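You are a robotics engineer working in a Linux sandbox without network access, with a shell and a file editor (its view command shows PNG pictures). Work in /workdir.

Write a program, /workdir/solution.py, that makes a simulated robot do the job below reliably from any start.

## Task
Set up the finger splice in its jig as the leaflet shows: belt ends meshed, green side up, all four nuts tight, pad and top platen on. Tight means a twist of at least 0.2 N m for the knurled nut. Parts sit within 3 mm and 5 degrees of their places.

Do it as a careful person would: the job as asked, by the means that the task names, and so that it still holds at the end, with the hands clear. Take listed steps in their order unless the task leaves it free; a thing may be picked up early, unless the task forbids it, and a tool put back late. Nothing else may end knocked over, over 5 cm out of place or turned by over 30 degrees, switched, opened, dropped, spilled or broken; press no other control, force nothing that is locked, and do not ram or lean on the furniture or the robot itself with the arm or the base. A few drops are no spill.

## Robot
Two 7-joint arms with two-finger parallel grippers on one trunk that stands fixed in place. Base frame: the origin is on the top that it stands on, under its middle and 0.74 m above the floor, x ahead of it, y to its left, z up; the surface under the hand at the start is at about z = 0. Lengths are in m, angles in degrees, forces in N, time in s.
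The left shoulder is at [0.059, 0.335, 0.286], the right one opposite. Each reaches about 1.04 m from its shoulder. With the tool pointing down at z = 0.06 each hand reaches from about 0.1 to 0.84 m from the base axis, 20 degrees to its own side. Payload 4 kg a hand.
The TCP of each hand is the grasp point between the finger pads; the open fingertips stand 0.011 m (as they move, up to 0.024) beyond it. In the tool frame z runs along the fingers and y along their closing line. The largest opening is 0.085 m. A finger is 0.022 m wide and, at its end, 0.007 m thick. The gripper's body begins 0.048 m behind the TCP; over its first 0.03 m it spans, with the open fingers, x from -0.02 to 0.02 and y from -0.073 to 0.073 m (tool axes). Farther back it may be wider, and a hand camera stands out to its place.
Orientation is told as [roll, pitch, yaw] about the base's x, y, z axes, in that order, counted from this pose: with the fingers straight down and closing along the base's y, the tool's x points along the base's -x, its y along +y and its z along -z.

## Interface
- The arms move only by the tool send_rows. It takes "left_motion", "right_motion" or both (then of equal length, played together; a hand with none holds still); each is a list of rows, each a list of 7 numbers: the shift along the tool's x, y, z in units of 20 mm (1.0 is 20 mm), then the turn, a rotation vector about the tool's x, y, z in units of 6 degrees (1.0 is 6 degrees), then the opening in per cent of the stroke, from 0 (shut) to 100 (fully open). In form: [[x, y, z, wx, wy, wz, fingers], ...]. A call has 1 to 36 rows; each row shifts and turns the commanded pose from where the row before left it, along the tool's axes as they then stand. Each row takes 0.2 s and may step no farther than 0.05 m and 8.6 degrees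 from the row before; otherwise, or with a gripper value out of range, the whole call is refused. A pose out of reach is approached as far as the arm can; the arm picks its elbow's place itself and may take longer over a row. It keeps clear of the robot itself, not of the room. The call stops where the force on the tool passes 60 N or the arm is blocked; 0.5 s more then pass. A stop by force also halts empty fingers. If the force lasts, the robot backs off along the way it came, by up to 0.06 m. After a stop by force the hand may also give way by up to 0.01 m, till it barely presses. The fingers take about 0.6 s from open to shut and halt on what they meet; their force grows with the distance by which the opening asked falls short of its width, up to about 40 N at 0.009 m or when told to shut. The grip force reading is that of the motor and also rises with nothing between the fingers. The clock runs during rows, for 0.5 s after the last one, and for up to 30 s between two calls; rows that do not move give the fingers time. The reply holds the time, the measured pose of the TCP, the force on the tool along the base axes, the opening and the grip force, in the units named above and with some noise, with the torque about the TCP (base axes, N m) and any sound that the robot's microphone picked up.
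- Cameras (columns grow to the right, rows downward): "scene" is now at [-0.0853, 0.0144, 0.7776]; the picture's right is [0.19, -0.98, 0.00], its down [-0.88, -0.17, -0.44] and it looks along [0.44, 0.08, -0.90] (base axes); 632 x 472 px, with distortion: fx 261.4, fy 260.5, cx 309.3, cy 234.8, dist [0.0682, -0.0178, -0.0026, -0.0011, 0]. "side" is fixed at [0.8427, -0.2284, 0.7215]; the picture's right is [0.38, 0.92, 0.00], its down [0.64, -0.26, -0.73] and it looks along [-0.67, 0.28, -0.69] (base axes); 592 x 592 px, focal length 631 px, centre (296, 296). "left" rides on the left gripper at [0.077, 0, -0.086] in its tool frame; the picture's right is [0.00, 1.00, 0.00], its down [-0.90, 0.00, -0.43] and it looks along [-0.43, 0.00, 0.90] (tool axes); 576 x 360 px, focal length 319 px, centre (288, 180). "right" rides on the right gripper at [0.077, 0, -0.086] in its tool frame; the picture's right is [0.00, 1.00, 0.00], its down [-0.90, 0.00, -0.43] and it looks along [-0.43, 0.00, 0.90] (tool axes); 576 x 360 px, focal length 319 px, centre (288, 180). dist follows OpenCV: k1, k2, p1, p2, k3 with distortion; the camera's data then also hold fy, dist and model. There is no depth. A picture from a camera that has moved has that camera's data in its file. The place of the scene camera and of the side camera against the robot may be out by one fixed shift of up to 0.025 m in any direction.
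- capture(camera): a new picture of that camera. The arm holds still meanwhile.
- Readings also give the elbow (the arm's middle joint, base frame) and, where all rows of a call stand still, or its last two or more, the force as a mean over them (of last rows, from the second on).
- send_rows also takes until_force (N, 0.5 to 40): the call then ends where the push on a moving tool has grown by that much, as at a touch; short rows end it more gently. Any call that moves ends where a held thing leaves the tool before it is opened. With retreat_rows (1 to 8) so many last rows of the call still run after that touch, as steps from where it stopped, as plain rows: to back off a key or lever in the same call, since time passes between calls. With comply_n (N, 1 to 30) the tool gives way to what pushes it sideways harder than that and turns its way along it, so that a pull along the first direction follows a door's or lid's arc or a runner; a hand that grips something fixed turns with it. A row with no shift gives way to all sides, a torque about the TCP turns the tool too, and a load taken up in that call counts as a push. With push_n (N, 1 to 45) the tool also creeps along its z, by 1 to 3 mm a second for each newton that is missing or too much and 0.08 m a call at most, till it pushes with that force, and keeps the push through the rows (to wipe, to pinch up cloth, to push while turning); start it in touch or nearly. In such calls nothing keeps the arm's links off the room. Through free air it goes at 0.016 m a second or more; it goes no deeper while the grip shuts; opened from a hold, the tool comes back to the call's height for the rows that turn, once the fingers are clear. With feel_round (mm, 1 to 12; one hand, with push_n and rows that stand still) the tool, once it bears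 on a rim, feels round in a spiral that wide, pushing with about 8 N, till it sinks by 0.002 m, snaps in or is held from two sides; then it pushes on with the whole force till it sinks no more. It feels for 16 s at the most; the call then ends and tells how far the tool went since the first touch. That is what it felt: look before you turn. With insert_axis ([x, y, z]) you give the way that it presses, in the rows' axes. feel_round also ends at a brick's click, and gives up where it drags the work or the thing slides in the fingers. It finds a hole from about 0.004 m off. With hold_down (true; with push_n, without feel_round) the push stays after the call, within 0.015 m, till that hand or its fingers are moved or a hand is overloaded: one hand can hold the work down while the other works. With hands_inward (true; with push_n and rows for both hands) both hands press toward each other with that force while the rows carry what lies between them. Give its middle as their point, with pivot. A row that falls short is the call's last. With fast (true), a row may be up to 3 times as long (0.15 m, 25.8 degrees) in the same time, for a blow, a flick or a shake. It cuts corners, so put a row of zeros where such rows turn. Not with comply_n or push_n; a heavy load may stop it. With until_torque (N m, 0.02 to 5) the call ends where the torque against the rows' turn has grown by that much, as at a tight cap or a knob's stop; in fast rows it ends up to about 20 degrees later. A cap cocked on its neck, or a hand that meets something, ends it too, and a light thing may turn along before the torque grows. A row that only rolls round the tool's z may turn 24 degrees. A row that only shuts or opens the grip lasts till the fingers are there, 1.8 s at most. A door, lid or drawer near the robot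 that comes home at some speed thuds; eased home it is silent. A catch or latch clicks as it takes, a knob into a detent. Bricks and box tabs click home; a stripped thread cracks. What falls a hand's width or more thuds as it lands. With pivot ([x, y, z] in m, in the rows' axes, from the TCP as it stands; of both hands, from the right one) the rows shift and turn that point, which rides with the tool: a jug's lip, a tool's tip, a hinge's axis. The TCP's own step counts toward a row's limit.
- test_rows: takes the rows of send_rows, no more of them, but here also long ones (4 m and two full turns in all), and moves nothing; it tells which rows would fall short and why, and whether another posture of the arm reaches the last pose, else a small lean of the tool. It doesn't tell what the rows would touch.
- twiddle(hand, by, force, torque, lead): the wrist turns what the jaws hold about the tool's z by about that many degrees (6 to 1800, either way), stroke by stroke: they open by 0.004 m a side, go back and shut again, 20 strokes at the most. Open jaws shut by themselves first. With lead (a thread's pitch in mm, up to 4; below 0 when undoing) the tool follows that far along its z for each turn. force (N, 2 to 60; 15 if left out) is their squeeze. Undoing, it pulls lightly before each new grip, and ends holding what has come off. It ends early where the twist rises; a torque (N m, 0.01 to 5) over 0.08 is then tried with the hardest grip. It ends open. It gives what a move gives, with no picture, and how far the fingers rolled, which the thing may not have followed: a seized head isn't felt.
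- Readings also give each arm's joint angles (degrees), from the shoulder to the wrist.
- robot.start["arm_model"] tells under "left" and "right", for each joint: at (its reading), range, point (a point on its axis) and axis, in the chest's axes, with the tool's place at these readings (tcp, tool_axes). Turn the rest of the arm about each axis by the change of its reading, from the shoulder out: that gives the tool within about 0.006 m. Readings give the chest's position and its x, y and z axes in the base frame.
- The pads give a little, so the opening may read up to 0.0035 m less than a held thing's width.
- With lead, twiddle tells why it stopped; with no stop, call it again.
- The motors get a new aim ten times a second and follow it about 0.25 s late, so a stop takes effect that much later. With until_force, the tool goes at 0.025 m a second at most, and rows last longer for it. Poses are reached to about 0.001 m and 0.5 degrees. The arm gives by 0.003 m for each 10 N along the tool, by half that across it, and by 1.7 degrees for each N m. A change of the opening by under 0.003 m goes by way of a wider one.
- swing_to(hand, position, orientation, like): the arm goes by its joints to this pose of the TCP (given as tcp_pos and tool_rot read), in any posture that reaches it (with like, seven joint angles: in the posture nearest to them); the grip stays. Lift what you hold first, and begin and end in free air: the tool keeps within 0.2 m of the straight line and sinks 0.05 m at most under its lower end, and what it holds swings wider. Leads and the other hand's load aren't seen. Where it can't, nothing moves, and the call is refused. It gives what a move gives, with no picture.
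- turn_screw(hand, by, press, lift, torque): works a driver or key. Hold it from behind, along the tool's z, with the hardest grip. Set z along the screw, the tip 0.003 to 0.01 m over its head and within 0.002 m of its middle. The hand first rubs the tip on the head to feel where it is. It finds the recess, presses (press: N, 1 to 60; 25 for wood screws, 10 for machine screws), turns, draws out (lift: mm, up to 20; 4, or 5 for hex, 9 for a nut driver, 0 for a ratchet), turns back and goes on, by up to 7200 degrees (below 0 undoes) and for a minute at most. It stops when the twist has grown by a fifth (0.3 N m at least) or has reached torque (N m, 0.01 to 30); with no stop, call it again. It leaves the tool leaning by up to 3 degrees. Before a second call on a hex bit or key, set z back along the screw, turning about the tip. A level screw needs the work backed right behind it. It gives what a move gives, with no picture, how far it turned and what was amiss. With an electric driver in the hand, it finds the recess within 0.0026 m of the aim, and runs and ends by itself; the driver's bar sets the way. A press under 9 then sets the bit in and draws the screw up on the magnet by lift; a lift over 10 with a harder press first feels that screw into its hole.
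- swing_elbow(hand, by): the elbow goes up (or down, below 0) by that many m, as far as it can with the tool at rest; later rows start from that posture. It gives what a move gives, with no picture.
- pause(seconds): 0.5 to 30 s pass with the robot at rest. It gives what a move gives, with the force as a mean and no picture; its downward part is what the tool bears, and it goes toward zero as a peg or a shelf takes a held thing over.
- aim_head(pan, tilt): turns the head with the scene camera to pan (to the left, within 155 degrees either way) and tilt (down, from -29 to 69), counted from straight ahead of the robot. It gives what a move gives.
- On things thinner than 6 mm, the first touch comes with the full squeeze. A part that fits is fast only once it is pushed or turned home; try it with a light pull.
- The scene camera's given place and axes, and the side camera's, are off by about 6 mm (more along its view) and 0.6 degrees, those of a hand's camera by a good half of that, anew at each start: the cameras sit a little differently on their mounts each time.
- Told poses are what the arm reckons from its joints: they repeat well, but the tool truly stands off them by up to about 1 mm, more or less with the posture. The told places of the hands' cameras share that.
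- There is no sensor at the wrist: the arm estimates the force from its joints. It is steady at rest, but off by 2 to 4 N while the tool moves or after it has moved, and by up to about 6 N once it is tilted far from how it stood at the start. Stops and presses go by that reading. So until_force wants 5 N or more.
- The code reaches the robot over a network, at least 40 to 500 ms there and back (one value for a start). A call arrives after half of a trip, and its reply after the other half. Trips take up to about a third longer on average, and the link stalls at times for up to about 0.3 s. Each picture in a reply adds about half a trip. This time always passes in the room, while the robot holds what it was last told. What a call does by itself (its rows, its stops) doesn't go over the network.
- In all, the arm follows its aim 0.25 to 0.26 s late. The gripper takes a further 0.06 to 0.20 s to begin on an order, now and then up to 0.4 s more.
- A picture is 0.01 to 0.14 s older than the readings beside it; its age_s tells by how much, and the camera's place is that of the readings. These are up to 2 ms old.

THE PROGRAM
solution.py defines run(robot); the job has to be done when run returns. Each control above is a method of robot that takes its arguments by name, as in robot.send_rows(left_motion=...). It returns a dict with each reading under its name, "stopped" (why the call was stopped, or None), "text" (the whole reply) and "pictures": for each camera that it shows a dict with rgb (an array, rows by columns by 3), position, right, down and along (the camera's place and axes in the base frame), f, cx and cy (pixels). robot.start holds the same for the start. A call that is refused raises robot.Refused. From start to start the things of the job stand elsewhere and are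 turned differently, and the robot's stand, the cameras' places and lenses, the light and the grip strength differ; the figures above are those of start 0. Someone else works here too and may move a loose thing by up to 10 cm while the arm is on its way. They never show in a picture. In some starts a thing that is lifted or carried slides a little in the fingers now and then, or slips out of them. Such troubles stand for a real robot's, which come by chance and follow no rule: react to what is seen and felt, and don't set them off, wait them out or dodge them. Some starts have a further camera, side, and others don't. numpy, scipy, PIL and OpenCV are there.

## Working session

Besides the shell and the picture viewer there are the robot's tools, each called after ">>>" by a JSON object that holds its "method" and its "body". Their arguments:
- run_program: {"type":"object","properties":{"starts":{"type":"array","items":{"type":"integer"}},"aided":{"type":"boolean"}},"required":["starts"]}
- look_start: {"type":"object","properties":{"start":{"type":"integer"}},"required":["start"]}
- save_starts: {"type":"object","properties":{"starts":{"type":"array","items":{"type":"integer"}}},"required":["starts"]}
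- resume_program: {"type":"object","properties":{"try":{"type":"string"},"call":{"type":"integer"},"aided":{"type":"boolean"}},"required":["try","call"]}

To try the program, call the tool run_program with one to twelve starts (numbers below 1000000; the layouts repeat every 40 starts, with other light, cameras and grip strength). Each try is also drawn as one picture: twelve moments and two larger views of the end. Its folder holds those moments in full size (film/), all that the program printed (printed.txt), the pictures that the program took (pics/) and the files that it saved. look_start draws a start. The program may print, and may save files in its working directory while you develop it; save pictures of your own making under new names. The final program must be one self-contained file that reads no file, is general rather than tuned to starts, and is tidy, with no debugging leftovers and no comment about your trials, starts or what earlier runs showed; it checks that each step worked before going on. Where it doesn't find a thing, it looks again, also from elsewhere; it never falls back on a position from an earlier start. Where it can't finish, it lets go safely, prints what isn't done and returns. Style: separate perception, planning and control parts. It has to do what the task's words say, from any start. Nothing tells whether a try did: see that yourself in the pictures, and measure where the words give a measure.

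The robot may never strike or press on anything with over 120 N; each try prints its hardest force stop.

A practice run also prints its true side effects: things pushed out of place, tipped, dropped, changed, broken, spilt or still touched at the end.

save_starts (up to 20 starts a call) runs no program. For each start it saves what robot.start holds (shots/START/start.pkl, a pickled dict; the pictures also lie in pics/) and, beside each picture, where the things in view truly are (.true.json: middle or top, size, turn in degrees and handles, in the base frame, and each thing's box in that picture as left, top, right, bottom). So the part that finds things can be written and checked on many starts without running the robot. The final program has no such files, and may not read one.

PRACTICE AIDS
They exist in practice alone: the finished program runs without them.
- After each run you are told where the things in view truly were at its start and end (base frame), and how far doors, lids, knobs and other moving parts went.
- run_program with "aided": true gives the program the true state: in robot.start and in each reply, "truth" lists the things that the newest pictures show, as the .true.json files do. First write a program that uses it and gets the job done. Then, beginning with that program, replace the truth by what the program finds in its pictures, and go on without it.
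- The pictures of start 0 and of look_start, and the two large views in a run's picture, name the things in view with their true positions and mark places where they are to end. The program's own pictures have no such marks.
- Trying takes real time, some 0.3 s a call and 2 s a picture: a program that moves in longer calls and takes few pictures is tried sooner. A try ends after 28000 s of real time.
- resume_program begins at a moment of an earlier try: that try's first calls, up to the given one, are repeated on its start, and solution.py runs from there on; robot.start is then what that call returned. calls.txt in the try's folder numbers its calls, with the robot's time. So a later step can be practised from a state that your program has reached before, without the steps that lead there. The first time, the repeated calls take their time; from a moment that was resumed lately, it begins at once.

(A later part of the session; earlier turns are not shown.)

>>> {"method": "run_program", "body": {"starts": [0,1,2,3,4,5,7,9,16,22,33,8]}}

```text
start 0: the program ran to its end; ended at 510 s after 384 calls; force stops 0; side effects: none; picture: runs/012_start0/film.png
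truly, at the start (base frame, m): lower platen middle [0.129, 0.029, 0.005], turned 143.0 degrees; fingered belt end middle [0.218, 0.27, 0.017], turned -90.0 degrees; fingered belt end middle [0.292, 0.27, 0.017], turned -90.0 degrees; clamp bar middle [0.428, 0.304, 0.005], turned 67.0 degrees; clamp bar middle [0.123, -0.117, 0.005], turned 59.0 degrees; silicone pad middle [0.34, -0.33, 0.015], turned -90.0 degrees; top platen middle [0.384, -0.166, 0.019], turned 1.0 degrees; knurled nut middle [0.335, 0.396, 0.008], turned -53.0 degrees; knurled nut middle [0.388, 0.179, 0.008], turned 118.0 degrees; knurled nut middle [0.412, -0.067, 0.008], turned -42.0 degrees; knurled nut middle [0.352, -0.251, 0.008], turned 149.0 degrees; leaflet middle [0.557, -0.091, 0.133], turned -93.0 degrees; green belting coil middle [0.585, 0.5, 0.02], turned -60.0 degrees
truly, at the end (base frame, m): lower platen middle [0.27, -0.02, 0.015], turned 90.0 degrees; fingered belt end middle [0.27, 0.041, 0.023], turned -90.0 degrees; fingered belt end middle [0.27, -0.079, 0.023], turned 90.0 degrees; clamp bar middle [0.27, 0.058, 0.03], turned 90.0 degrees; clamp bar middle [0.27, -0.098, 0.03], turned 90.0 degrees; silicone pad middle [0.34, -0.33, 0.015], turned -90.0 degrees; top platen middle [0.384, -0.166, 0.019], turned 1.0 degrees; knurled nut middle [0.337, 0.357, 0.008], turned 64.0 degrees; knurled nut middle [0.235, 0.058, 0.043], turned -112.0 degrees; knurled nut middle [0.412, -0.067, 0.008], turned -42.0 degrees; knurled nut middle [0.352, -0.251, 0.008], turned 149.0 degrees
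50 Trying again: the lower platen slipped out of the right hand.
82 DEV: does not lie true
238 Trying again: the nut slipped out of the left hand.
260 Trying again: no nut stayed where it was seen.
282 Trying again: no nut stayed where it was seen.
304 Trying again: no nut stayed where it was seen.
326 Trying again: no nut stayed where it was seen.
348 Trying again: no nut stayed where it was seen.
370 Trying again: no nut stayed where it was seen.
380 Trying again: the nut is not between the fingers.
384 Stopped, as the nut could not be put in its place. Not done: nut not in place, nut not in place, nut not in place, pad not in place, top platen not in place, nut not tight.

start 1: the program ran to its end; ended at 1201 s after 538 calls; force stops 0; side effects: none; picture: runs/012_start1/film.png
truly, at the start (base frame, m): lower platen middle [0.181, -0.332, 0.005], turned -27.0 degrees; fingered belt end middle [0.268, 0.22, 0.017], turned -90.0 degrees; fingered belt end middle [0.342, 0.22, 0.017], turned -90.0 degrees; clamp bar middle [0.46, -0.006, 0.005], turned -53.0 degrees; clamp bar middle [0.353, -0.468, 0.005], turned 111.0 degrees; silicone pad middle [0.392, -0.384, 0.015], turned -88.0 degrees; top platen middle [0.439, -0.258, 0.019], turned -133.0 degrees; knurled nut middle [0.178, 0.131, 0.008], turned 140.0 degrees; knurled nut middle [0.464, 0.087, 0.008], turned 44.0 degrees; knurled nut middle [0.226, -0.109, 0.008], turned -50.0 degrees; knurled nut middle [0.28, -0.27, 0.008], turned 97.0 degrees; leaflet middle [0.636, -0.11, 0.133], turned -96.0 degrees
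truly, at the end (base frame, m): lower platen middle [0.32, -0.07, 0.015], turned 90.0 degrees; fingered belt end middle [0.322, -0.129, 0.026], turned 87.0 degrees; fingered belt end middle [0.32, -0.009, 0.022], turned -90.0 degrees; clamp bar middle [0.321, 0.008, 0.03], turned -90.0 degrees; clamp bar middle [0.32, -0.149, 0.032], turned 90.0 degrees; silicone pad middle [0.392, -0.384, 0.015], turned -88.0 degrees; top platen middle [0.439, -0.258, 0.019], turned -133.0 degrees; knurled nut middle [0.355, 0.008, 0.043], turned -142.0 degrees; knurled nut middle [0.285, 0.008, 0.043], turned -165.0 degrees; knurled nut middle [0.285, -0.148, 0.043], turned 115.0 degrees; knurled nut middle [0.355, -0.146, 0.049], turned -46.0 degrees
142 DEV: does not lie true
388 Trying again: the nut did not go into its place.
482 Trying again: the nut did not go into its place.
517 Trying again: there is no nut on the stud.
521 Trying again: there is no nut on the stud.
525 Trying again: there is no nut on the stud.
528 Trying again: there is no nut on the stud.
531 Trying again: there is no nut on the stud.
534 Trying again: there is no nut on the stud.
538 Stopped, as the nut could not be put in its place. Not done: pad not in place, top platen not in place, nut not tight, nut not tight.

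start 2: the program ran to its end; ended at 264 s after 131 calls; force stops 0; side effects: fs end0 is still touched; picture: runs/012_start2/film.png
truly, at the start (base frame, m): lower platen middle [0.182, -0.175, 0.005], turned 160.0 degrees; fingered belt end middle [0.268, 0.32, 0.017], turned -90.0 degrees; fingered belt end middle [0.342, 0.32, 0.017], turned -90.0 degrees; clamp bar middle [0.167, 0.422, 0.005], turned 6.0 degrees; clamp bar middle [0.242, -0.435, 0.005], turned 20.0 degrees; silicone pad middle [0.39, -0.28, 0.015], turned -90.0 degrees; top platen middle [0.457, 0.006, 0.019], turned 89.0 degrees; knurled nut middle [0.477, 0.072, 0.008], turned 118.0 degrees; knurled nut middle [0.452, 0.234, 0.008], turned 101.0 degrees; knurled nut middle [0.416, -0.343, 0.008], turned -116.0 degrees; knurled nut middle [0.265, -0.201, 0.008], turned 24.0 degrees; leaflet middle [0.635, 0.04, 0.133], turned -94.0 degrees
truly, at the end (base frame, m): lower platen middle [0.32, 0.03, 0.015], turned -90.0 degrees; fingered belt end middle [0.268, 0.32, 0.078], turned -91.0 degrees; fingered belt end middle [0.32, 0.091, 0.023], turned -90.0 degrees; clamp bar middle [0.167, 0.422, 0.005], turned 6.0 degrees; clamp bar middle [0.242, -0.435, 0.005], turned 20.0 degrees; silicone pad middle [0.39, -0.28, 0.015], turned -90.0 degrees; top platen middle [0.457, 0.006, 0.019], turned 89.0 degrees; knurled nut middle [0.477, 0.072, 0.008], turned 118.0 degrees; knurled nut middle [0.452, 0.234, 0.008], turned 101.0 degrees; knurled nut middle [0.416, -0.343, 0.008], turned -116.0 degrees; knurled nut middle [0.265, -0.201, 0.008], turned 24.0 degrees; leaflet middle [0.635, 0.04, 0.133], turned -94.0 degrees
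99 Trying again: there is no way to carry the belt end.
103 Trying again: there is no way to carry the belt end.
107 Trying again: there is no way to carry the belt end.
111 Trying again: there is no way to carry the belt end.
115 Trying again: there is no way to carry the belt end.
119 Trying again: there is no way to carry the belt end.
123 Trying again: there is no way to carry the belt end.
127 Trying again: there is no way to carry the belt end.
131 Stopped, as the belt end could not be put in its place. Not done: belt end not in place, clamp bar not in place, clamp bar not in place, nut not in place, nut not in place, nut not in place, nut not in place, pad not in place, top platen not in place.

start 3: the program ran to its end; ended at 354 s after 191 calls; force stops 0; side effects: none; picture: runs/012_start3/film.png
truly, at the start (base frame, m): lower platen middle [0.047, 0.111, 0.005], turned 47.0 degrees; fingered belt end middle [0.168, 0.37, 0.017], turned -90.0 degrees; fingered belt end middle [0.242, 0.37, 0.017], turned -90.0 degrees; clamp bar middle [0.38, 0.241, 0.005], turned -38.0 degrees; clamp bar middle [0.337, -0.033, 0.005], turned -19.0 degrees; silicone pad middle [0.29, -0.23, 0.015], turned -90.0 degrees; top platen middle [0.085, -0.09, 0.019], turned 2.0 degrees; knurled nut middle [0.358, 0.408, 0.008], turned 126.0 degrees; knurled nut middle [0.297, 0.471, 0.008], turned -143.0 degrees; knurled nut middle [0.2, -0.15, 0.008], turned 26.0 degrees; knurled nut middle [0.253, -0.308, 0.008], turned -90.0 degrees; leaflet middle [0.522, -0.042, 0.133], turned -84.0 degrees; green belting coil middle [0.535, 0.6, 0.02], turned -60.0 degrees
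truly, at the end (base frame, m): lower platen middle [0.22, 0.08, 0.015], turned 90.0 degrees; fingered belt end middle [0.168, 0.37, 0.017], turned -90.0 degrees; fingered belt end middle [0.222, 0.14, 0.024], turned -87.0 degrees; clamp bar middle [0.38, 0.241, 0.005], turned -38.0 degrees; clamp bar middle [0.337, -0.033, 0.005], turned -19.0 degrees; silicone pad middle [0.29, -0.23, 0.015], turned -90.0 degrees; top platen middle [0.085, -0.09, 0.019], turned 2.0 degrees; knurled nut middle [0.358, 0.408, 0.008], turned 126.0 degrees; knurled nut middle [0.297, 0.471, 0.008], turned -143.0 degrees; knurled nut middle [0.2, -0.15, 0.008], turned 26.0 degrees; knurled nut middle [0.253, -0.308, 0.008], turned -90.0 degrees; green belting coil middle [0.535, 0.6, 0.02], turned -60.0 degrees
107 Trying again: the belt end slipped out of the right hand.
191 Stopped, as no belt end was found in reach. Not done: belt end not in place, belt end not in place, clamp bar not in place, clamp bar not in place, nut not in place, nut not in place, nut not in place, nut not in place, pad not in place, top platen not in place.

start 4: the program ran to its end; ended at 228 s after 135 calls; force stops 0; side effects: fs end0 is still touched; picture: runs/012_start4/film.png
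truly, at the start (base frame, m): lower platen middle [0.434, -0.026, 0.005], turned 105.0 degrees; fingered belt end middle [0.268, 0.37, 0.017], turned -90.0 degrees; fingered belt end middle [0.342, 0.37, 0.017], turned -90.0 degrees; clamp bar middle [0.151, 0.178, 0.005], turned -145.0 degrees; clamp bar middle [0.212, -0.139, 0.005], turned 129.0 degrees; silicone pad middle [0.39, -0.23, 0.015], turned -90.0 degrees; top platen middle [0.173, 0.004, 0.019], turned -45.0 degrees; knurled nut middle [0.416, 0.269, 0.008], turned 122.0 degrees; knurled nut middle [0.429, 0.474, 0.008], turned 69.0 degrees; knurled nut middle [0.335, -0.134, 0.008], turned 32.0 degrees; knurled nut middle [0.091, -0.177, 0.008], turned 39.0 degrees; leaflet middle [0.613, 0.014, 0.133], turned -85.0 degrees; green belting coil middle [0.635, 0.6, 0.02], turned -60.0 degrees
truly, at the end (base frame, m): lower platen middle [0.32, 0.08, 0.015], turned 90.0 degrees; fingered belt end middle [0.315, 0.003, 0.077], turned 90.0 degrees; fingered belt end middle [0.32, 0.141, 0.023], turned -90.0 degrees; clamp bar middle [0.151, 0.178, 0.005], turned -145.0 degrees; clamp bar middle [0.212, -0.139, 0.005], turned 129.0 degrees; silicone pad middle [0.39, -0.23, 0.015], turned -90.0 degrees; top platen middle [0.173, 0.004, 0.019], turned -45.0 degrees; knurled nut middle [0.416, 0.269, 0.008], turned 122.0 degrees; knurled nut middle [0.429, 0.474, 0.008], turned 69.0 degrees; knurled nut middle [0.335, -0.134, 0.008], turned 32.0 degrees; knurled nut middle [0.091, -0.177, 0.008], turned 39.0 degrees; leaflet middle [0.613, 0.014, 0.133], turned -85.0 degrees
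124 Trying again: the left arm did not get where it was sent.
127 Trying again: there is no way to carry the belt end.
129 Trying again: there is no way to carry the belt end.
130 Trying again: there is no way to carry the belt end.
131 Trying again: there is no way to carry the belt end.
132 Trying again: there is no way to carry the belt end.
133 Trying again: there is no way to carry the belt end.
134 Trying again: there is no way to carry the belt end.
135 Stopped, as the belt end could not be put in its place. Not done: belt end not in place, clamp bar not in place, clamp bar not in place, nut not in place, nut not in place, nut not in place, nut not in place, pad not in place, top platen not in place.

start 5: the program ran to its end; ended at 1386 s after 794 calls; force stops 0; side effects: none; picture: runs/012_start5/film.png
truly, at the start (base frame, m): lower platen middle [0.533, -0.278, 0.005], turned -164.0 degrees; fingered belt end middle [0.218, 0.27, 0.017], turned -90.0 degrees; fingered belt end middle [0.292, 0.27, 0.017], turned -90.0 degrees; clamp bar middle [0.396, 0.368, 0.005], turned -48.0 degrees; clamp bar middle [0.405, -0.07, 0.005], turned -57.0 degrees; silicone pad middle [0.34, -0.33, 0.015], turned -90.0 degrees; top platen middle [0.206, -0.443, 0.019], turned 112.0 degrees; knurled nut middle [0.023, 0.15, 0.008], turned -7.0 degrees; knurled nut middle [0.218, 0.418, 0.008], turned 31.0 degrees; knurled nut middle [0.24, -0.362, 0.008], turned -113.0 degrees; knurled nut middle [0.221, -0.272, 0.008], turned -40.0 degrees; leaflet middle [0.577, 0.033, 0.133], turned -87.0 degrees
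truly, at the end (base frame, m): lower platen middle [0.27, -0.02, 0.015], turned -90.0 degrees; fingered belt end middle [0.27, 0.04, 0.022], turned -89.0 degrees; fingered belt end middle [0.27, -0.078, 0.025], turned 90.0 degrees; clamp bar middle [0.269, -0.099, 0.035], turned -90.0 degrees; clamp bar middle [0.27, 0.059, 0.03], turned -90.0 degrees; silicone pad middle [0.34, -0.33, 0.015], turned -90.0 degrees; top platen middle [0.206, -0.443, 0.019], turned 112.0 degrees; knurled nut middle [0.235, 0.058, 0.043], turned 103.0 degrees; knurled nut middle [0.305, 0.058, 0.043], turned 129.0 degrees; knurled nut middle [0.235, -0.098, 0.043], turned 26.0 degrees; knurled nut middle [0.221, -0.272, 0.008], turned -40.0 degrees
118 DEV: does not lie true
409 Trying again: no nut stayed where it was seen.
464 Trying again: no nut stayed where it was seen.
519 Trying again: no nut stayed where it was seen.
574 Trying again: no nut stayed where it was seen.
629 Trying again: no nut stayed where it was seen.
684 Trying again: no nut stayed where it was seen.
739 Trying again: no nut stayed where it was seen.
794 Trying again: no nut stayed where it was seen.
794 Stopped, as the nut could not be put in its place. Not done: nut not in place, pad not in place, top platen not in place, nut not tight.

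start 7: the program ran to its end; ended at 277 s after 157 calls; force stops 0; side effects: fs end0 is still touched; picture: runs/012_start7/film.png
truly, at the start (base frame, m): lower platen middle [0.237, -0.339, 0.005], turned 52.0 degrees; fingered belt end middle [0.268, 0.32, 0.017], turned -90.0 degrees; fingered belt end middle [0.342, 0.32, 0.017], turned -90.0 degrees; clamp bar middle [0.453, 0.21, 0.005], turned 80.0 degrees; clamp bar middle [0.376, -0.367, 0.005], turned 53.0 degrees; silicone pad middle [0.39, -0.283, 0.015], turned -90.0 degrees; top platen middle [0.28, -0.17, 0.019], turned -88.0 degrees; knurled nut middle [0.338, 0.447, 0.008], turned -153.0 degrees; knurled nut middle [0.455, 0.07, 0.008], turned 83.0 degrees; knurled nut middle [0.423, 0.02, 0.008], turned -154.0 degrees; knurled nut middle [0.208, 0.03, 0.008], turned -128.0 degrees; leaflet middle [0.606, -0.046, 0.133], turned -92.0 degrees
truly, at the end (base frame, m): lower platen middle [0.321, 0.03, 0.015], turned 90.0 degrees; fingered belt end middle [0.268, 0.321, 0.077], turned -90.0 degrees; fingered belt end middle [0.32, 0.091, 0.023], turned -90.0 degrees; clamp bar middle [0.453, 0.21, 0.005], turned 80.0 degrees; clamp bar middle [0.376, -0.367, 0.005], turned 53.0 degrees; silicone pad middle [0.39, -0.283, 0.015], turned -90.0 degrees; top platen middle [0.28, -0.17, 0.019], turned -88.0 degrees; knurled nut middle [0.338, 0.447, 0.008], turned -153.0 degrees; knurled nut middle [0.455, 0.07, 0.008], turned 83.0 degrees; knurled nut middle [0.423, 0.02, 0.008], turned -154.0 degrees; knurled nut middle [0.208, 0.03, 0.008], turned -128.0 degrees
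49 Trying again: the lower platen slipped out of the left hand.
63 Trying again: the lower platen slipped out of the left hand.
132 Trying again: there is no way to carry the belt end.
136 Trying again: there is no way to carry the belt end.
139 Trying again: there is no way to carry the belt end.
142 Trying again: there is no way to carry the belt end.
145 Trying again: there is no way to carry the belt end.
148 Trying again: there is no way to carry the belt end.
151 Trying again: there is no way to carry the belt end.
154 Trying again: there is no way to carry the belt end.
157 Stopped, as the belt end could not be put in its place. Not done: belt end not in place, clamp bar not in place, clamp bar not in place, nut not in place, nut not in place, nut not in place, nut not in place, pad not in place, top platen not in place.

start 9: the program ran to its end; ended at 1701 s after 912 calls; force stops 0; side effects: fs nut2 is still touched; picture: runs/012_start9/film.png
truly, at the start (base frame, m): lower platen middle [0.115, -0.668, 0.005], turned 10.0 degrees; fingered belt end middle [0.268, 0.02, 0.017], turned -90.0 degrees; fingered belt end middle [0.342, 0.02, 0.017], turned -90.0 degrees; clamp bar middle [0.356, 0.22, 0.005], turned -162.0 degrees; clamp bar middle [0.433, -0.348, 0.005], turned 34.0 degrees; silicone pad middle [0.39, -0.58, 0.015], turned -90.0 degrees; top platen middle [0.412, -0.47, 0.019], turned -98.0 degrees; knurled nut middle [0.436, 0.038, 0.008], turned -83.0 degrees; knurled nut middle [0.121, -0.057, 0.008], turned 123.0 degrees; knurled nut middle [0.368, -0.687, 0.008], turned 3.0 degrees; knurled nut middle [0.169, -0.382, 0.008], turned -62.0 degrees; leaflet middle [0.605, -0.37, 0.133], turned -89.0 degrees
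truly, at the end (base frame, m): lower platen middle [0.32, -0.27, 0.015], turned 90.0 degrees; fingered belt end middle [0.32, -0.21, 0.022], turned -90.0 degrees; fingered belt end middle [0.32, -0.327, 0.026], turned 89.0 degrees; clamp bar middle [0.32, -0.349, 0.032], turned 90.0 degrees; clamp bar middle [0.319, -0.192, 0.03], turned 91.0 degrees; silicone pad middle [0.39, -0.58, 0.015], turned -90.0 degrees; top platen middle [0.412, -0.47, 0.019], turned -98.0 degrees; knurled nut middle [0.285, -0.192, 0.043], turned 56.0 degrees; knurled nut middle [0.355, -0.192, 0.043], turned -116.0 degrees; knurled nut middle [0.355, -0.348, 0.052], turned 31.0 degrees; knurled nut middle [0.285, -0.348, 0.043], turned 67.0 degrees; leaflet middle [0.605, -0.37, 0.133], turned -89.0 degrees
120 DEV: does not lie true
152 Trying again: the clamp bar slipped out of the right hand.
334 Trying again: no nut stayed where it was seen.
352 Trying again: the nut slipped out of the right hand.
479 Trying again: the nut did not go into its place.
545 Trying again: the nut did not go into its place.
629 Trying again: the nut did not go into its place.
697 Trying again: the nut did not go into its place.
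766 Trying again: the nut did not go into its place.
858 Trying again: the nut did not go into its place.
912 Traceback (most recent call last):
  File "solution.py", line 1816, in run
    try: _run(_Proxy(robot))
         ~~~~^^^^^^^^^^^^^^^
  File "solution.py", line 1739, in run
    job.do()
    ~~~~~~^^
  File "solution.py", line 1298, in do
    self.fill(seat)
    ~~~~~~~~~^^^^^^
  File "solution.py", line 1786, in g
    try: r = f(*a, **k)
             ~^^^^^^^^^
  File "solution.py", line 1593, in fill
    self.bring(seat)
    ~~~~~~~~~~^^^^^^
  File "solution.py", line 1577, in bring
    self.put_in(arm, seat, plan.goal)
    ~~~~~~~~~~~^^^^^^^^^^^^^^^^^^^^^^
  File "solution.py", line 1543, in put_in
    seated = self.line_up(arm, place @ pose((x - seat.slide, y, 0)), seat.entry)
  File "solution.py", line 1532, in line_up
    arm.settle(target)
    ~~~~~~~~~~^^^^^^^^
  File "solution.py", line 1229, in settle
    self.go(line(self.tool, target, 20 * MM))
    ~~~~~~~^^^^^^^^^^^^^^^^^^^^^^^^^^^^^^^^^^
  File "solution.py", line 1214, in go
    stopped = self.send(leg + leg[-1:])
  File "solution.py", line 1204, in send
    stopped = self.read(self.robot.send_rows(**motion, **options))['stopped']
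                        ~~~~~~~~~~~~~~~~~~~~^^^^^^^^^^^^^^^^^^^^^
  File "solution.py", line 1771, in call
    if _NOW[0] > _LIMIT: raise SystemError('DEV time limit')
                         ^^^^^^^^^^^^^^^^^^^^^^^^^^^^^^^^^^^
SystemError: DEV time limit

start 16: the program ran to its end; ended at 1009 s after 435 calls; force stops 0; side effects: none; picture: runs/012_start16/film.png
truly, at the start (base frame, m): lower platen middle [0.376, -0.319, 0.005], turned 90.0 degrees; fingered belt end middle [0.268, 0.42, 0.017], turned -90.0 degrees; fingered belt end middle [0.342, 0.42, 0.017], turned -90.0 degrees; clamp bar middle [0.134, -0.239, 0.005], turned 47.0 degrees; silicone pad middle [0.39, -0.18, 0.015], turned -90.0 degrees; top platen middle [0.192, -0.061, 0.019], turned 108.0 degrees; knurled nut middle [0.454, 0.519, 0.008], turned -121.0 degrees; knurled nut middle [0.193, 0.139, 0.008], turned -105.0 degrees; knurled nut middle [0.346, -0.087, 0.008], turned 116.0 degrees; knurled nut middle [0.112, -0.158, 0.008], turned -4.0 degrees; leaflet middle [0.563, 0.206, 0.133], turned -107.0 degrees
truly, at the end (base frame, m): lower platen middle [0.321, 0.13, 0.015], turned 90.0 degrees; fingered belt end middle [0.321, 0.07, 0.026], turned 89.0 degrees; fingered belt end middle [0.32, 0.189, 0.022], turned -90.0 degrees; clamp bar middle [0.319, 0.208, 0.03], turned 90.0 degrees; clamp bar middle [0.32, 0.051, 0.032], turned 90.0 degrees; silicone pad middle [0.39, -0.18, 0.015], turned -90.0 degrees; top platen middle [0.192, -0.061, 0.019], turned 108.0 degrees; knurled nut middle [0.355, 0.208, 0.043], turned -98.0 degrees; knurled nut middle [0.355, 0.052, 0.049], turned 174.0 degrees; knurled nut middle [0.285, 0.208, 0.043],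 turned -100.0 degrees; knurled nut middle [0.285, 0.052, 0.043], turned -149.0 degrees
364 Trying again: the nut did not go into its place.
410 Trying again: there is no nut on the stud.
414 Trying again: there is no nut on the stud.
418 Trying again: there is no nut on the stud.
422 Trying again: there is no nut on the stud.
425 Trying again: there is no nut on the stud.
428 Trying again: there is no nut on the stud.
431 Trying again: there is no nut on the stud.
435 Stopped, as the nut could not be put in its place. Not done: pad not in place, top platen not in place, nut not tight, nut not tight.

start 22: the program ran to its end; ended at 241 s after 148 calls; force stops 0; side effects: fs end0 is still touched; picture: runs/012_start22/film.png
truly, at the start (base frame, m): lower platen middle [0.128, -0.092, 0.005], turned 103.0 degrees; fingered belt end middle [0.283, 0.32, 0.017], turned -90.0 degrees; fingered belt end middle [0.342, 0.32, 0.017], turned -90.0 degrees; clamp bar middle [0.437, 0.113, 0.005], turned -139.0 degrees; clamp bar middle [0.359, -0.418, 0.005], turned 167.0 degrees; silicone pad middle [0.39, -0.28, 0.015], turned -90.0 degrees; top platen middle [0.428, -0.041, 0.019], turned -7.0 degrees; knurled nut middle [0.126, 0.096, 0.008], turned -116.0 degrees; knurled nut middle [0.199, 0.179, 0.008], turned -40.0 degrees; knurled nut middle [0.132, -0.244, 0.008], turned 56.0 degrees; knurled nut middle [0.141, -0.002, 0.008], turned -77.0 degrees; leaflet middle [0.616, 0.106, 0.133], turned -88.0 degrees; green belting coil middle [0.635, 0.55, 0.02], turned -60.0 degrees
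truly, at the end (base frame, m): lower platen middle [0.32, 0.03, 0.015], turned 90.0 degrees; fingered belt end middle [0.283, 0.322, 0.077], turned -90.0 degrees; fingered belt end middle [0.32, 0.091, 0.023], turned -90.0 degrees; clamp bar middle [0.437, 0.113, 0.005], turned -139.0 degrees; clamp bar middle [0.359, -0.418, 0.005], turned 167.0 degrees; silicone pad middle [0.39, -0.28, 0.015], turned -90.0 degrees; top platen middle [0.428, -0.041, 0.019], turned -7.0 degrees; knurled nut middle [0.126, 0.096, 0.008], turned -116.0 degrees; knurled nut middle [0.199, 0.179, 0.008], turned -40.0 degrees; knurled nut middle [0.132, -0.244, 0.008], turned 56.0 degrees; knurled nut middle [0.141, -0.002, 0.008], turned -77.0 degrees; leaflet middle [0.616, 0.106, 0.133], turned -88.0 degrees; green belting coil middle [0.635, 0.55, 0.02], turned -60.0 degrees
123 Trying again: there is no way to carry the belt end.
127 Trying again: there is no way to carry the belt end.
130 Trying again: there is no way to carry the belt end.
133 Trying again: there is no way to carry the belt end.
136 Trying again: there is no way to carry the belt end.
139 Trying again: there is no way to carry the belt end.
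142 Trying again: there is no way to carry the belt end.
145 Trying again: there is no way to carry the belt end.
148 Stopped, as the belt end could not be put in its place. Not done: belt end not in place, clamp bar not in place, clamp bar not in place, nut not in place, nut not in place, nut not in place, nut not in place, pad not in place, top platen not in place.

start 33: the program ran to its end; ended at 22 s after 9 calls; force stops 0; side effects: none; picture: runs/012_start33/film.png
truly, at the start (base frame, m): lower platen middle [0.487, 0.204, 0.005], turned -5.0 degrees; fingered belt end middle [0.87, 0.082, 0.017], turned -180.0 degrees; fingered belt end middle [0.87, 0.008, 0.017], turned -180.0 degrees; clamp bar middle [0.635, -0.11, 0.005], turned -15.0 degrees; clamp bar middle [0.148, -0.076, 0.005], turned 88.0 degrees; silicone pad middle [0.27, -0.04, 0.015], turned 180.0 degrees; top platen middle [0.294, 0.084, 0.019], turned 56.0 degrees; knurled nut middle [0.753, -0.112, 0.008], turned -20.0 degrees; knurled nut middle [0.621, 0.193, 0.008], turned 18.0 degrees; knurled nut middle [0.38, 0.19, 0.008], turned -59.0 degrees; knurled nut middle [0.277, 0.222, 0.008], turned -125.0 degrees; leaflet middle [0.506, -0.289, 0.133], turned -178.0 degrees
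truly, at the end (base frame, m): lower platen middle [0.487, 0.204, 0.005], turned -5.0 degrees; fingered belt end middle [0.87, 0.082, 0.017], turned -180.0 degrees; fingered belt end middle [0.87, 0.008, 0.017], turned -180.0 degrees; clamp bar middle [0.635, -0.11, 0.005], turned -15.0 degrees; clamp bar middle [0.148, -0.076, 0.005], turned 88.0 degrees; silicone pad middle [0.27, -0.04, 0.015], turned 180.0 degrees; top platen middle [0.294, 0.084, 0.019], turned 56.0 degrees; knurled nut middle [0.753, -0.112, 0.008], turned -20.0 degrees; knurled nut middle [0.621, 0.193, 0.008], turned 18.0 degrees; knurled nut middle [0.38, 0.19, 0.008], turned -59.0 degrees; knurled nut middle [0.277, 0.222, 0.008], turned -125.0 degrees
9 Stopped, as the right camera did not make out the jig. Not done: lower platen not in place, belt end not in place, belt end not in place, clamp bar not in place, clamp bar not in place, nut not in place, nut not in place, nut not in place, nut not in place, pad not in place, top platen not in place.

start 8: the program ran to its end; ended at 1700 s after 795 calls; force stops 0; side effects: fs nut2 is still touched; picture: runs/012_start8/film.png
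truly, at the start (base frame, m): lower platen middle [0.36, -0.339, 0.005], turned 25.0 degrees; fingered belt end middle [0.268, 0.42, 0.017], turned -90.0 degrees; fingered belt end middle [0.342, 0.42, 0.017], turned -90.0 degrees; clamp bar middle [0.162, 0.567, 0.005], turned 35.0 degrees; clamp bar middle [0.221, -0.139, 0.005], turned 124.0 degrees; silicone pad middle [0.389, -0.181, 0.015], turned -87.0 degrees; top platen middle [0.425, 0.006, 0.019], turned 37.0 degrees; knurled nut middle [0.443, 0.495, 0.008], turned -107.0 degrees; knurled nut middle [0.457, 0.227, 0.008], turned -146.0 degrees; knurled nut middle [0.405, -0.112, 0.008], turned 175.0 degrees; knurled nut middle [0.112, -0.215, 0.008], turned 36.0 degrees; leaflet middle [0.591, 0.007, 0.133], turned -90.0 degrees
truly, at the end (base frame, m): lower platen middle [0.32, 0.13, 0.015], turned 90.0 degrees; fingered belt end middle [0.32, 0.073, 0.026], turned 90.0 degrees; fingered belt end middle [0.32, 0.19, 0.022], turned -90.0 degrees; clamp bar middle [0.32, 0.051, 0.032], turned -90.0 degrees; clamp bar middle [0.32, 0.208, 0.03], turned -90.0 degrees; silicone pad middle [0.389, -0.181, 0.015], turned -87.0 degrees; top platen middle [0.425, 0.006, 0.019], turned 37.0 degrees; knurled nut middle [0.285, 0.208, 0.043], turned 15.0 degrees; knurled nut middle [0.285, 0.052, 0.043], turned 29.0 degrees; knurled nut middle [0.358, 0.052, 0.049], turned 129.0 degrees; knurled nut middle [0.355, 0.208, 0.043], turned 88.0 degrees; leaflet middle [0.591, 0.007, 0.133], turned -90.0 degrees
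114 DEV: does not lie true
144 Trying again: the clamp bar is not between the fingers.
397 Trying again: the nut did not go into its place.
495 Trying again: the nut did not go into its place.
562 Trying again: the nut did not go into its place.
657 Trying again: the nut did not go into its place.
735 Trying again: the nut did not go into its place.
795 Traceback (most recent call last):
  File "solution.py", line 1816, in run
    try: _run(_Proxy(robot))
         ~~~~^^^^^^^^^^^^^^^
  File "solution.py", line 1739, in run
    job.do()
    ~~~~~~^^
  File "solution.py", line 1298, in do
    self.fill(seat)
    ~~~~~~~~~^^^^^^
  File "solution.py", line 1786, in g
    try: r = f(*a, **k)
             ~^^^^^^^^^
  File "solution.py", line 1593, in fill
    self.bring(seat)
    ~~~~~~~~~~^^^^^^
  File "solution.py", line 1577, in bring
    self.put_in(arm, seat, plan.goal)
    ~~~~~~~~~~~^^^^^^^^^^^^^^^^^^^^^^
  File "solution.py", line 1545, in put_in
    if self.start_nut(arm, seated) if seat.kind is NUT else self.lower(arm, seated):
       ~~~~~~~~~~~~~~^^^^^^^^^^^^^
  File "solution.py", line 1786, in g
    try: r = f(*a, **k)
             ~^^^^^^^^^
  File "solution.py", line 1650, in start_nut
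    arm.feel(shifted(arm.tool, 6 * MM * UP), 11, 1.5 * MM)
    ~~~~~~~~^^^^^^^^^^^^^^^^^^^^^^^^^^^^^^^^^^^^^^^^^^^^^^
  File "solution.py", line 1786, in g
    try: r = f(*a, **k)
             ~^^^^^^^^^
  File "solution.py", line 1233, in feel
    return bool(self.send(line(self.tool, target, step) + [target], until_force=force))
                ~~~~~~~~~^^^^^^^^^^^^^^^^^^^^^^^^^^^^^^^^^^^^^^^^^^^^^^^^^^^^^^^^^^^^^
  File "solution.py", line 1204, in send
    stopped = self.read(self.robot.send_rows(**motion, **options))['stopped']
                        ~~~~~~~~~~~~~~~~~~~~^^^^^^^^^^^^^^^^^^^^^
  File "solution.py", line 1771, in call
    if _NOW[0] > _LIMIT: raise SystemError('DEV time limit')
                         ^^^^^^^^^^^^^^^^^^^^^^^^^^^^^^^^^^^
SystemError: DEV time limit
```

```bash
cd /workdir/dev; wc -l src/*; cat src/1_geometry.py src/2_models.py
```

```text
  164 src/1_geometry.py
  143 src/2_models.py
  494 src/3_perception.py
  326 src/4_planning.py
  143 src/5_control.py
  467 src/6_job.py
   79 src/9_debug.py
 1816 total
"""Sets up a finger splice in its jig, in the leaflet's order: lower platen, two meshed belt ends,
two clamp bars, four nuts, pad, top platen.

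Parts of this file: geometry, models, perception, planning, control, the job.
Lengths are in m, angles in radians. A pose is a 4 x 4 matrix, in the base frame unless said otherwise.
"""
import contextlib
import itertools
import re
from dataclasses import dataclass, replace
from functools import cached_property, lru_cache

import cv2
import numpy as np
from scipy.ndimage import gaussian_filter1d, map_coordinates
from scipy.optimize import least_squares
from scipy.spatial.transform import Rotation

# ======================================================================================================
# Geometry
# ======================================================================================================

MM = 1e-3
DEG = np.pi / 180
UP = np.array([0.0, 0.0, 1.0])
POINTING_DOWN = np.diag([-1.0, 1.0, -1.0])
norm = np.linalg.norm


def turn(vector):
    """Rotation matrix of a rotation vector."""
    return cv2.Rodrigues(np.array(vector, float))[0]


def turn_vector(matrix):
    return cv2.Rodrigues(np.array(matrix))[0].ravel()


def pose(position=(0, 0, 0), axes=None):
    result = np.eye(4)
    result[:3, 3] = position
    if axes is not None:
        result[:3, :3] = axes
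    return result


def level_pose(x, y, z, yaw):
    return pose((x, y, z), turn(UP * yaw))


def small_pose(values):
    """Pose from a shift and a rotation vector."""
    return pose(values[:3], turn(values[3:]))


def inverse(frame):
    return pose(-frame[:3, :3].T @ frame[:3, 3], frame[:3, :3].T)


def apply(frame, points):
    return np.asarray(points) @ frame[:3, :3].T + frame[:3, 3]


def shifted(frame, shift):
    return pose(frame[:3, 3] + shift, frame[:3, :3])


def yaw_of(frame):
    return np.arctan2(frame[1, 0], frame[0, 0])


def slope_of(frame):
    """Angle between a frame's z axis and the vertical line."""
    return np.arccos(min(1.0, abs(frame[2, 2])))


def gap(a, b):
    """Distance and angle between two poses."""
    return norm(a[:3, 3] - b[:3, 3]), norm(turn_vector(a[:3, :3].T @ b[:3, :3]))


def wrapped(angle):
    return (angle + np.pi) % (2 * np.pi) - np.pi


def ramp(value, zero, one):
    return np.clip((value - zero) / (one - zero), 0, 1)


def line(start, end, step=45 * MM, angle=8 * DEG):
    """Poses on the straight way from start (left out) to end."""
    shift = end[:3, 3] - start[:3, 3]
    spin = turn_vector(end[:3, :3] @ start[:3, :3].T)
    count = max(1, int(np.ceil(max(norm(shift) / step, norm(spin) / angle))))
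    return [pose(start[:3, 3] + shift * k, turn(spin * k) @ start[:3, :3])
            for k in np.arange(1, count + 1) / count]


class Boxes:
    """A set of oriented boxes."""

    def __init__(self, centre=(), axes=(), half=()):
        self.centre = np.reshape(centre, (-1, 3))
        self.axes = np.reshape(axes, (-1, 3, 3))
        self.half = np.reshape(half, (-1, 3))

    @classmethod
    def spanning(cls, *spans):
        """Upright boxes, each given in mm as (x from, x to, y from, y to, z from, z to)."""
        spans = np.reshape(spans, (-1, 3, 2)) * MM
        return cls(spans.mean(2), [np.eye(3)] * len(spans), abs(spans[..., 1] - spans[..., 0]) / 2)

    @classmethod
    def rod(cls, start, end, radius):
        along = (end - start) / norm(end - start)
        across = np.cross(along, np.eye(3)[np.argmin(abs(along))])
        across /= norm(across)
        axes = np.column_stack([across, np.cross(along, across), along])
        return cls((start + end) / 2, axes, (radius, radius, norm(end - start) / 2 + radius / 2))

    @classmethod
    def post(cls, x, y, radius, height):
        """An upright cylinder, as an octagon."""
        slab = cls((0, 0, height / 2), np.eye(3), (radius, 0.42 * radius, height / 2))
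        return slab.at(*[level_pose(x, y, 0, k * 45 * DEG) for k in range(4)])

    def __add__(self, other):
        return Boxes(np.vstack([self.centre, other.centre]), np.vstack([self.axes, other.axes]),
                     np.vstack([self.half, other.half]))

    def at(self, *frames):
        """A copy of the set in each of these frames."""
        frames = np.array(frames)
        centre = np.einsum('fij,bj->fbi', frames[:, :3, :3], self.centre) + frames[:, None, :3, 3]
        axes = frames[:, None, :3, :3] @ self.axes
        return Boxes(centre, axes, np.tile(self.half, (len(frames), 1)))

    def grown(self, margin):
        return Boxes(self.centre, self.axes, self.half + margin)

    def hide(self, eye, points):
        """For each point, whether a box lies between it and the eye."""
        hidden = np.zeros(len(points), bool)
        for centre, axes, half in zip(self.centre, self.axes, self.half):
            start, way = (eye - centre) @ axes, (points - eye) @ axes + 1e-12
            near, far = (-half * np.sign(way) - start) / way, (half * np.sign(way) - start) / way
            hidden |= np.maximum(near.max(1), 0) < np.minimum(far.min(1), 1)
        return hidden

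    def touch(self, other):
        """Whether any box overlaps one of the other set (separating axes)."""
        reach = [(abs(boxes.axes) * boxes.half[:, None]).sum(2) for boxes in (self, other)]
        near = abs(self.centre[:, None] - other.centre) < reach[0][:, None] + reach[1]
        i, j = np.nonzero(near.all(2))
        if not len(i):
            return False
        a, b = self.axes[i].transpose(0, 2, 1), other.axes[j].transpose(0, 2, 1)
        tests = np.concatenate([a, b, np.cross(a[:, :, None], b[:, None]).reshape(-1, 9, 3)], 1)
        size = sum((abs(tests @ boxes.axes[k]) * boxes.half[k][:, None]).sum(2)
                   for boxes, k in ((self, i), (other, j)))
        apart = abs(np.einsum('ptx,px->pt', tests, self.centre[i] - other.centre[j]))
        return bool((apart <= size + 1e-9).all(1).any())


# ======================================================================================================
# Models of the parts, the jig and the gripper
# ======================================================================================================

def rectangle(length, width):
    return np.array([(-1, -1), (1, -1), (1, 1), (-1, 1)]) * (length, width) * MM / 2


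def circle(radius, count):
    angles = np.arange(count) * 2 * np.pi / count
    return radius * np.column_stack([np.cos(angles), np.sin(angles)])


@dataclass(frozen=True, eq=False)
class Kind:
    """A kind of part. Its frame lies under its middle, x along its length; the jaws close along y."""
    name: str
    colour: str
    outline: np.ndarray             # counter-clockwise
    height: float
    width: float
    solid: Boxes
    holes: tuple = ()               # their places along x
    bore: float = 7.2 * MM
    waist: float = 0.0              # height at which the outline begins
    sides_alike: bool = True        # whether the sides have the colour of the top
    symmetry: int = 2               # turns about z that look alike; 0 for a round part
    stand: float = 0.0              # height of the stand that it is kept on
    tip_height: float = 2 * MM      # of the fingertips over its foot when it is held
    grip_places: tuple = (0.0,)     # along x, the best first
    squeeze: float = 1.0            # share of the full grip


PLATE_GRIPS = (0.0, 12 * MM, -12 * MM, 24 * MM, -24 * MM)
KNOB = Boxes.spanning((-12, 12, -12, 12, 12, 38))
LOWER_PLATEN = Kind('lower platen', 'brown', rectangle(86, 56), 10 * MM, 56 * MM,
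                    Boxes.spanning((-43, 43, -28, 28, 0, 10)), (-32 * MM, 32 * MM), grip_places=PLATE_GRIPS)
BELT = Kind('belt end', 'green',
            np.array([(-79.5, -20), (79.5, -20), (39.8, -6.67), (79.5, 6.67), (39.8, 20), (-79.5, 20)]) * MM,
            5 * MM, 40 * MM, Boxes.spanning((-79.5, 79.5, -20, 20, 0, 5)), sides_alike=False, symmetry=1,
            stand=14 * MM, tip_height=-0.7 * MM, grip_places=(25 * MM, -58 * MM))
BAR = Kind('clamp bar', 'yellow', rectangle(96, 20), 10 * MM, 20 * MM,
           Boxes.spanning((-48, 48, -10, 10, 0, 10)), (-35 * MM, 35 * MM),
           grip_places=(0.0, 10 * MM, -10 * MM, 20 * MM, -20 * MM, 34 * MM, -34 * MM))
NUT = Kind('nut', 'yellow', circle(12.6 * MM, 24), 16 * MM, 25.3 * MM,
           Boxes.spanning((-12, 12, -12, 12, 0, 16)), (0.0,), bore=6.4 * MM, waist=6 * MM, symmetry=0,
           tip_height=5 * MM)
PAD = Kind('pad', 'red', rectangle(86, 56), 5 * MM, 56 * MM, Boxes.spanning((-43, 43, -28, 28, 0, 5)),
           (-32 * MM, 32 * MM), stand=12 * MM, tip_height=0.4 * MM, grip_places=PLATE_GRIPS, squeeze=0.5)
TOP_PLATEN = Kind('top platen', 'metal', rectangle(86, 56), 12 * MM, 56 * MM,
                  Boxes.spanning((-43, 43, -28, 28, 0, 12)) + KNOB, (-32 * MM, 32 * MM), sides_alike=False,
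                  grip_places=PLATE_GRIPS)
KINDS = (LOWER_PLATEN, BELT, BAR, NUT, PAD, TOP_PLATEN)

# The jig's frame lies under its middle, x along the belt.
SIGNS = (1, -1)
JIG_BASE = Boxes.spanning((-150, 150, -55, 55, 0, 10))
JIG_BEDS = Boxes.spanning(*[(52 * s, 104 * s, -45, 45, 10, 20) for s in SIGNS])
JIG_POSTS = Boxes.spanning(
    *[(75 * s, 81 * s, 32 * t, 38 * t, 20, 41) for s in SIGNS for t in SIGNS],          # studs
    *[(-3, 3, 29 * t, 35 * t, 10, 49) for t in SIGNS])                                  # pins
JIG_FITTINGS = JIG_POSTS + Boxes.spanning(
    *[(52 * s, 104 * s, 20.6 * t, 27 * t, 20, 24) for s in SIGNS for t in SIGNS],       # channel walls
    *[(142.3 * s, 150 * s, -12, 12, 10, 27) for s in SIGNS])                            # end stops
JIG = JIG_BASE + JIG_BEDS + JIG_FITTINGS
PIN_TOP, STUD_TOP, STOP_TOP, BAR_TOP = 49 * MM, 41 * MM, 27 * MM, 35 * MM
THREAD_START = 39.5 * MM            # a nut's foot when it rests on a stud's chamfer
PITCH = 1 * MM
FIRST_TURN = 285 * DEG

# The leaflet's frame lies under the middle of its lower edge; the sheet leans back along x.
SHEET = pose((0, 0, 3 * MM), turn((0, -62 * DEG, 0)))
LEAFLET = Boxes.spanning((0, 297, -210, 210, -40, 0)).at(SHEET) + Boxes.spanning((60, 195, -200, 200, 0, 110))
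TRUNK = Boxes.post(0, 0, 48 * MM, 60 * MM) + Boxes.spanning((-70, 55, -32, 32, 60, 135), (-110, 15, -22, 22, 135, 850))

FULL_OPENING = 85 * MM
WRIST = np.array([0, 0, -310]) * MM


def finger_reach(opening):
    """How far the fingertips stand beyond the TCP; they swing on a link."""
    return np.sqrt(0.0571 ** 2 - (opening / 2 - 0.0049) ** 2) - 0.0323


def fingers(opening):
    """The fingers and their links in the tool frame."""
    y, z = opening / 2 / MM, finger_reach(opening) / MM
    pieces = ((11, 8, 12, 0), (11, 15, 38, 12), (16, 30, 75, 38))
    return Boxes.spanning(*[(-x, x, y * s, (y + thick) * s, z - back, z - front)
                            for x, thick, back, front in pieces for s in SIGNS])


def gripper(opening):
    body = Boxes.spanning((-20, 20, -73, 73, -78, -48), (-42, 42, -45, 45, -150, -70),
                          (40, 102, -47, 47, -128, -76), (-46, 46, -46, 46, -350, -150))
    return fingers(opening) + body


@dataclass(eq=False)
class Part:
    """A loose part, as far as it is known."""
    kind: Kind
    pose: np.ndarray
    blur: float = 0.0               # how far off the pose may be

    @property
    def solid(self):
        return self.kind.solid.at(self.pose)


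@dataclass(eq=False)
class Seat:
    """A part's place in the jig."""
    kind: Kind
    pose: np.ndarray                # in the jig's frame
    entry: float                    # height at which the part's foot first meets the jig
    slide: float = 0.0              # along its x, by which the part is slid home once it is down
    filled: bool = False


def jig_seats():
    """All seats, in the leaflet's order."""
    across = 90 * DEG
    return [Seat(LOWER_PLATEN, level_pose(0, 0, 10 * MM, across), PIN_TOP),
            Seat(BELT, level_pose(61.4 * MM, 0, 20 * MM, np.pi), STOP_TOP, slide=0.2 * MM),
            Seat(BELT, level_pose(-59.4 * MM, 0, 20 * MM, 0), STOP_TOP, slide=2.4 * MM),
            *[Seat(BAR, level_pose(78 * MM * s, 0, 25 * MM, across), STUD_TOP) for s in SIGNS],
            *[Seat(NUT, level_pose(78 * MM * s, 35 * MM * t, BAR_TOP, 0), STUD_TOP)
              for s in SIGNS for t in SIGNS],
            Seat(PAD, level_pose(0, 0, 25 * MM, across), PIN_TOP),
            Seat(TOP_PLATEN, level_pose(0, 0, 30 * MM, across), PIN_TOP)]


def like_poses(kind, frame, round_steps=12):
    """The poses in which a part looks the same."""
    count = kind.symmetry or round_steps
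    return [frame @ level_pose(0, 0, 0, 2 * np.pi * k / count) for k in range(count)]


def nearest_like(symmetry, frame, wanted):
    """The look-alike of frame that is turned most like wanted."""
    step = 2 * np.pi / symmetry
    return frame @ level_pose(0, 0, 0, round(yaw_of(inverse(frame) @ wanted) / step) * step)
```

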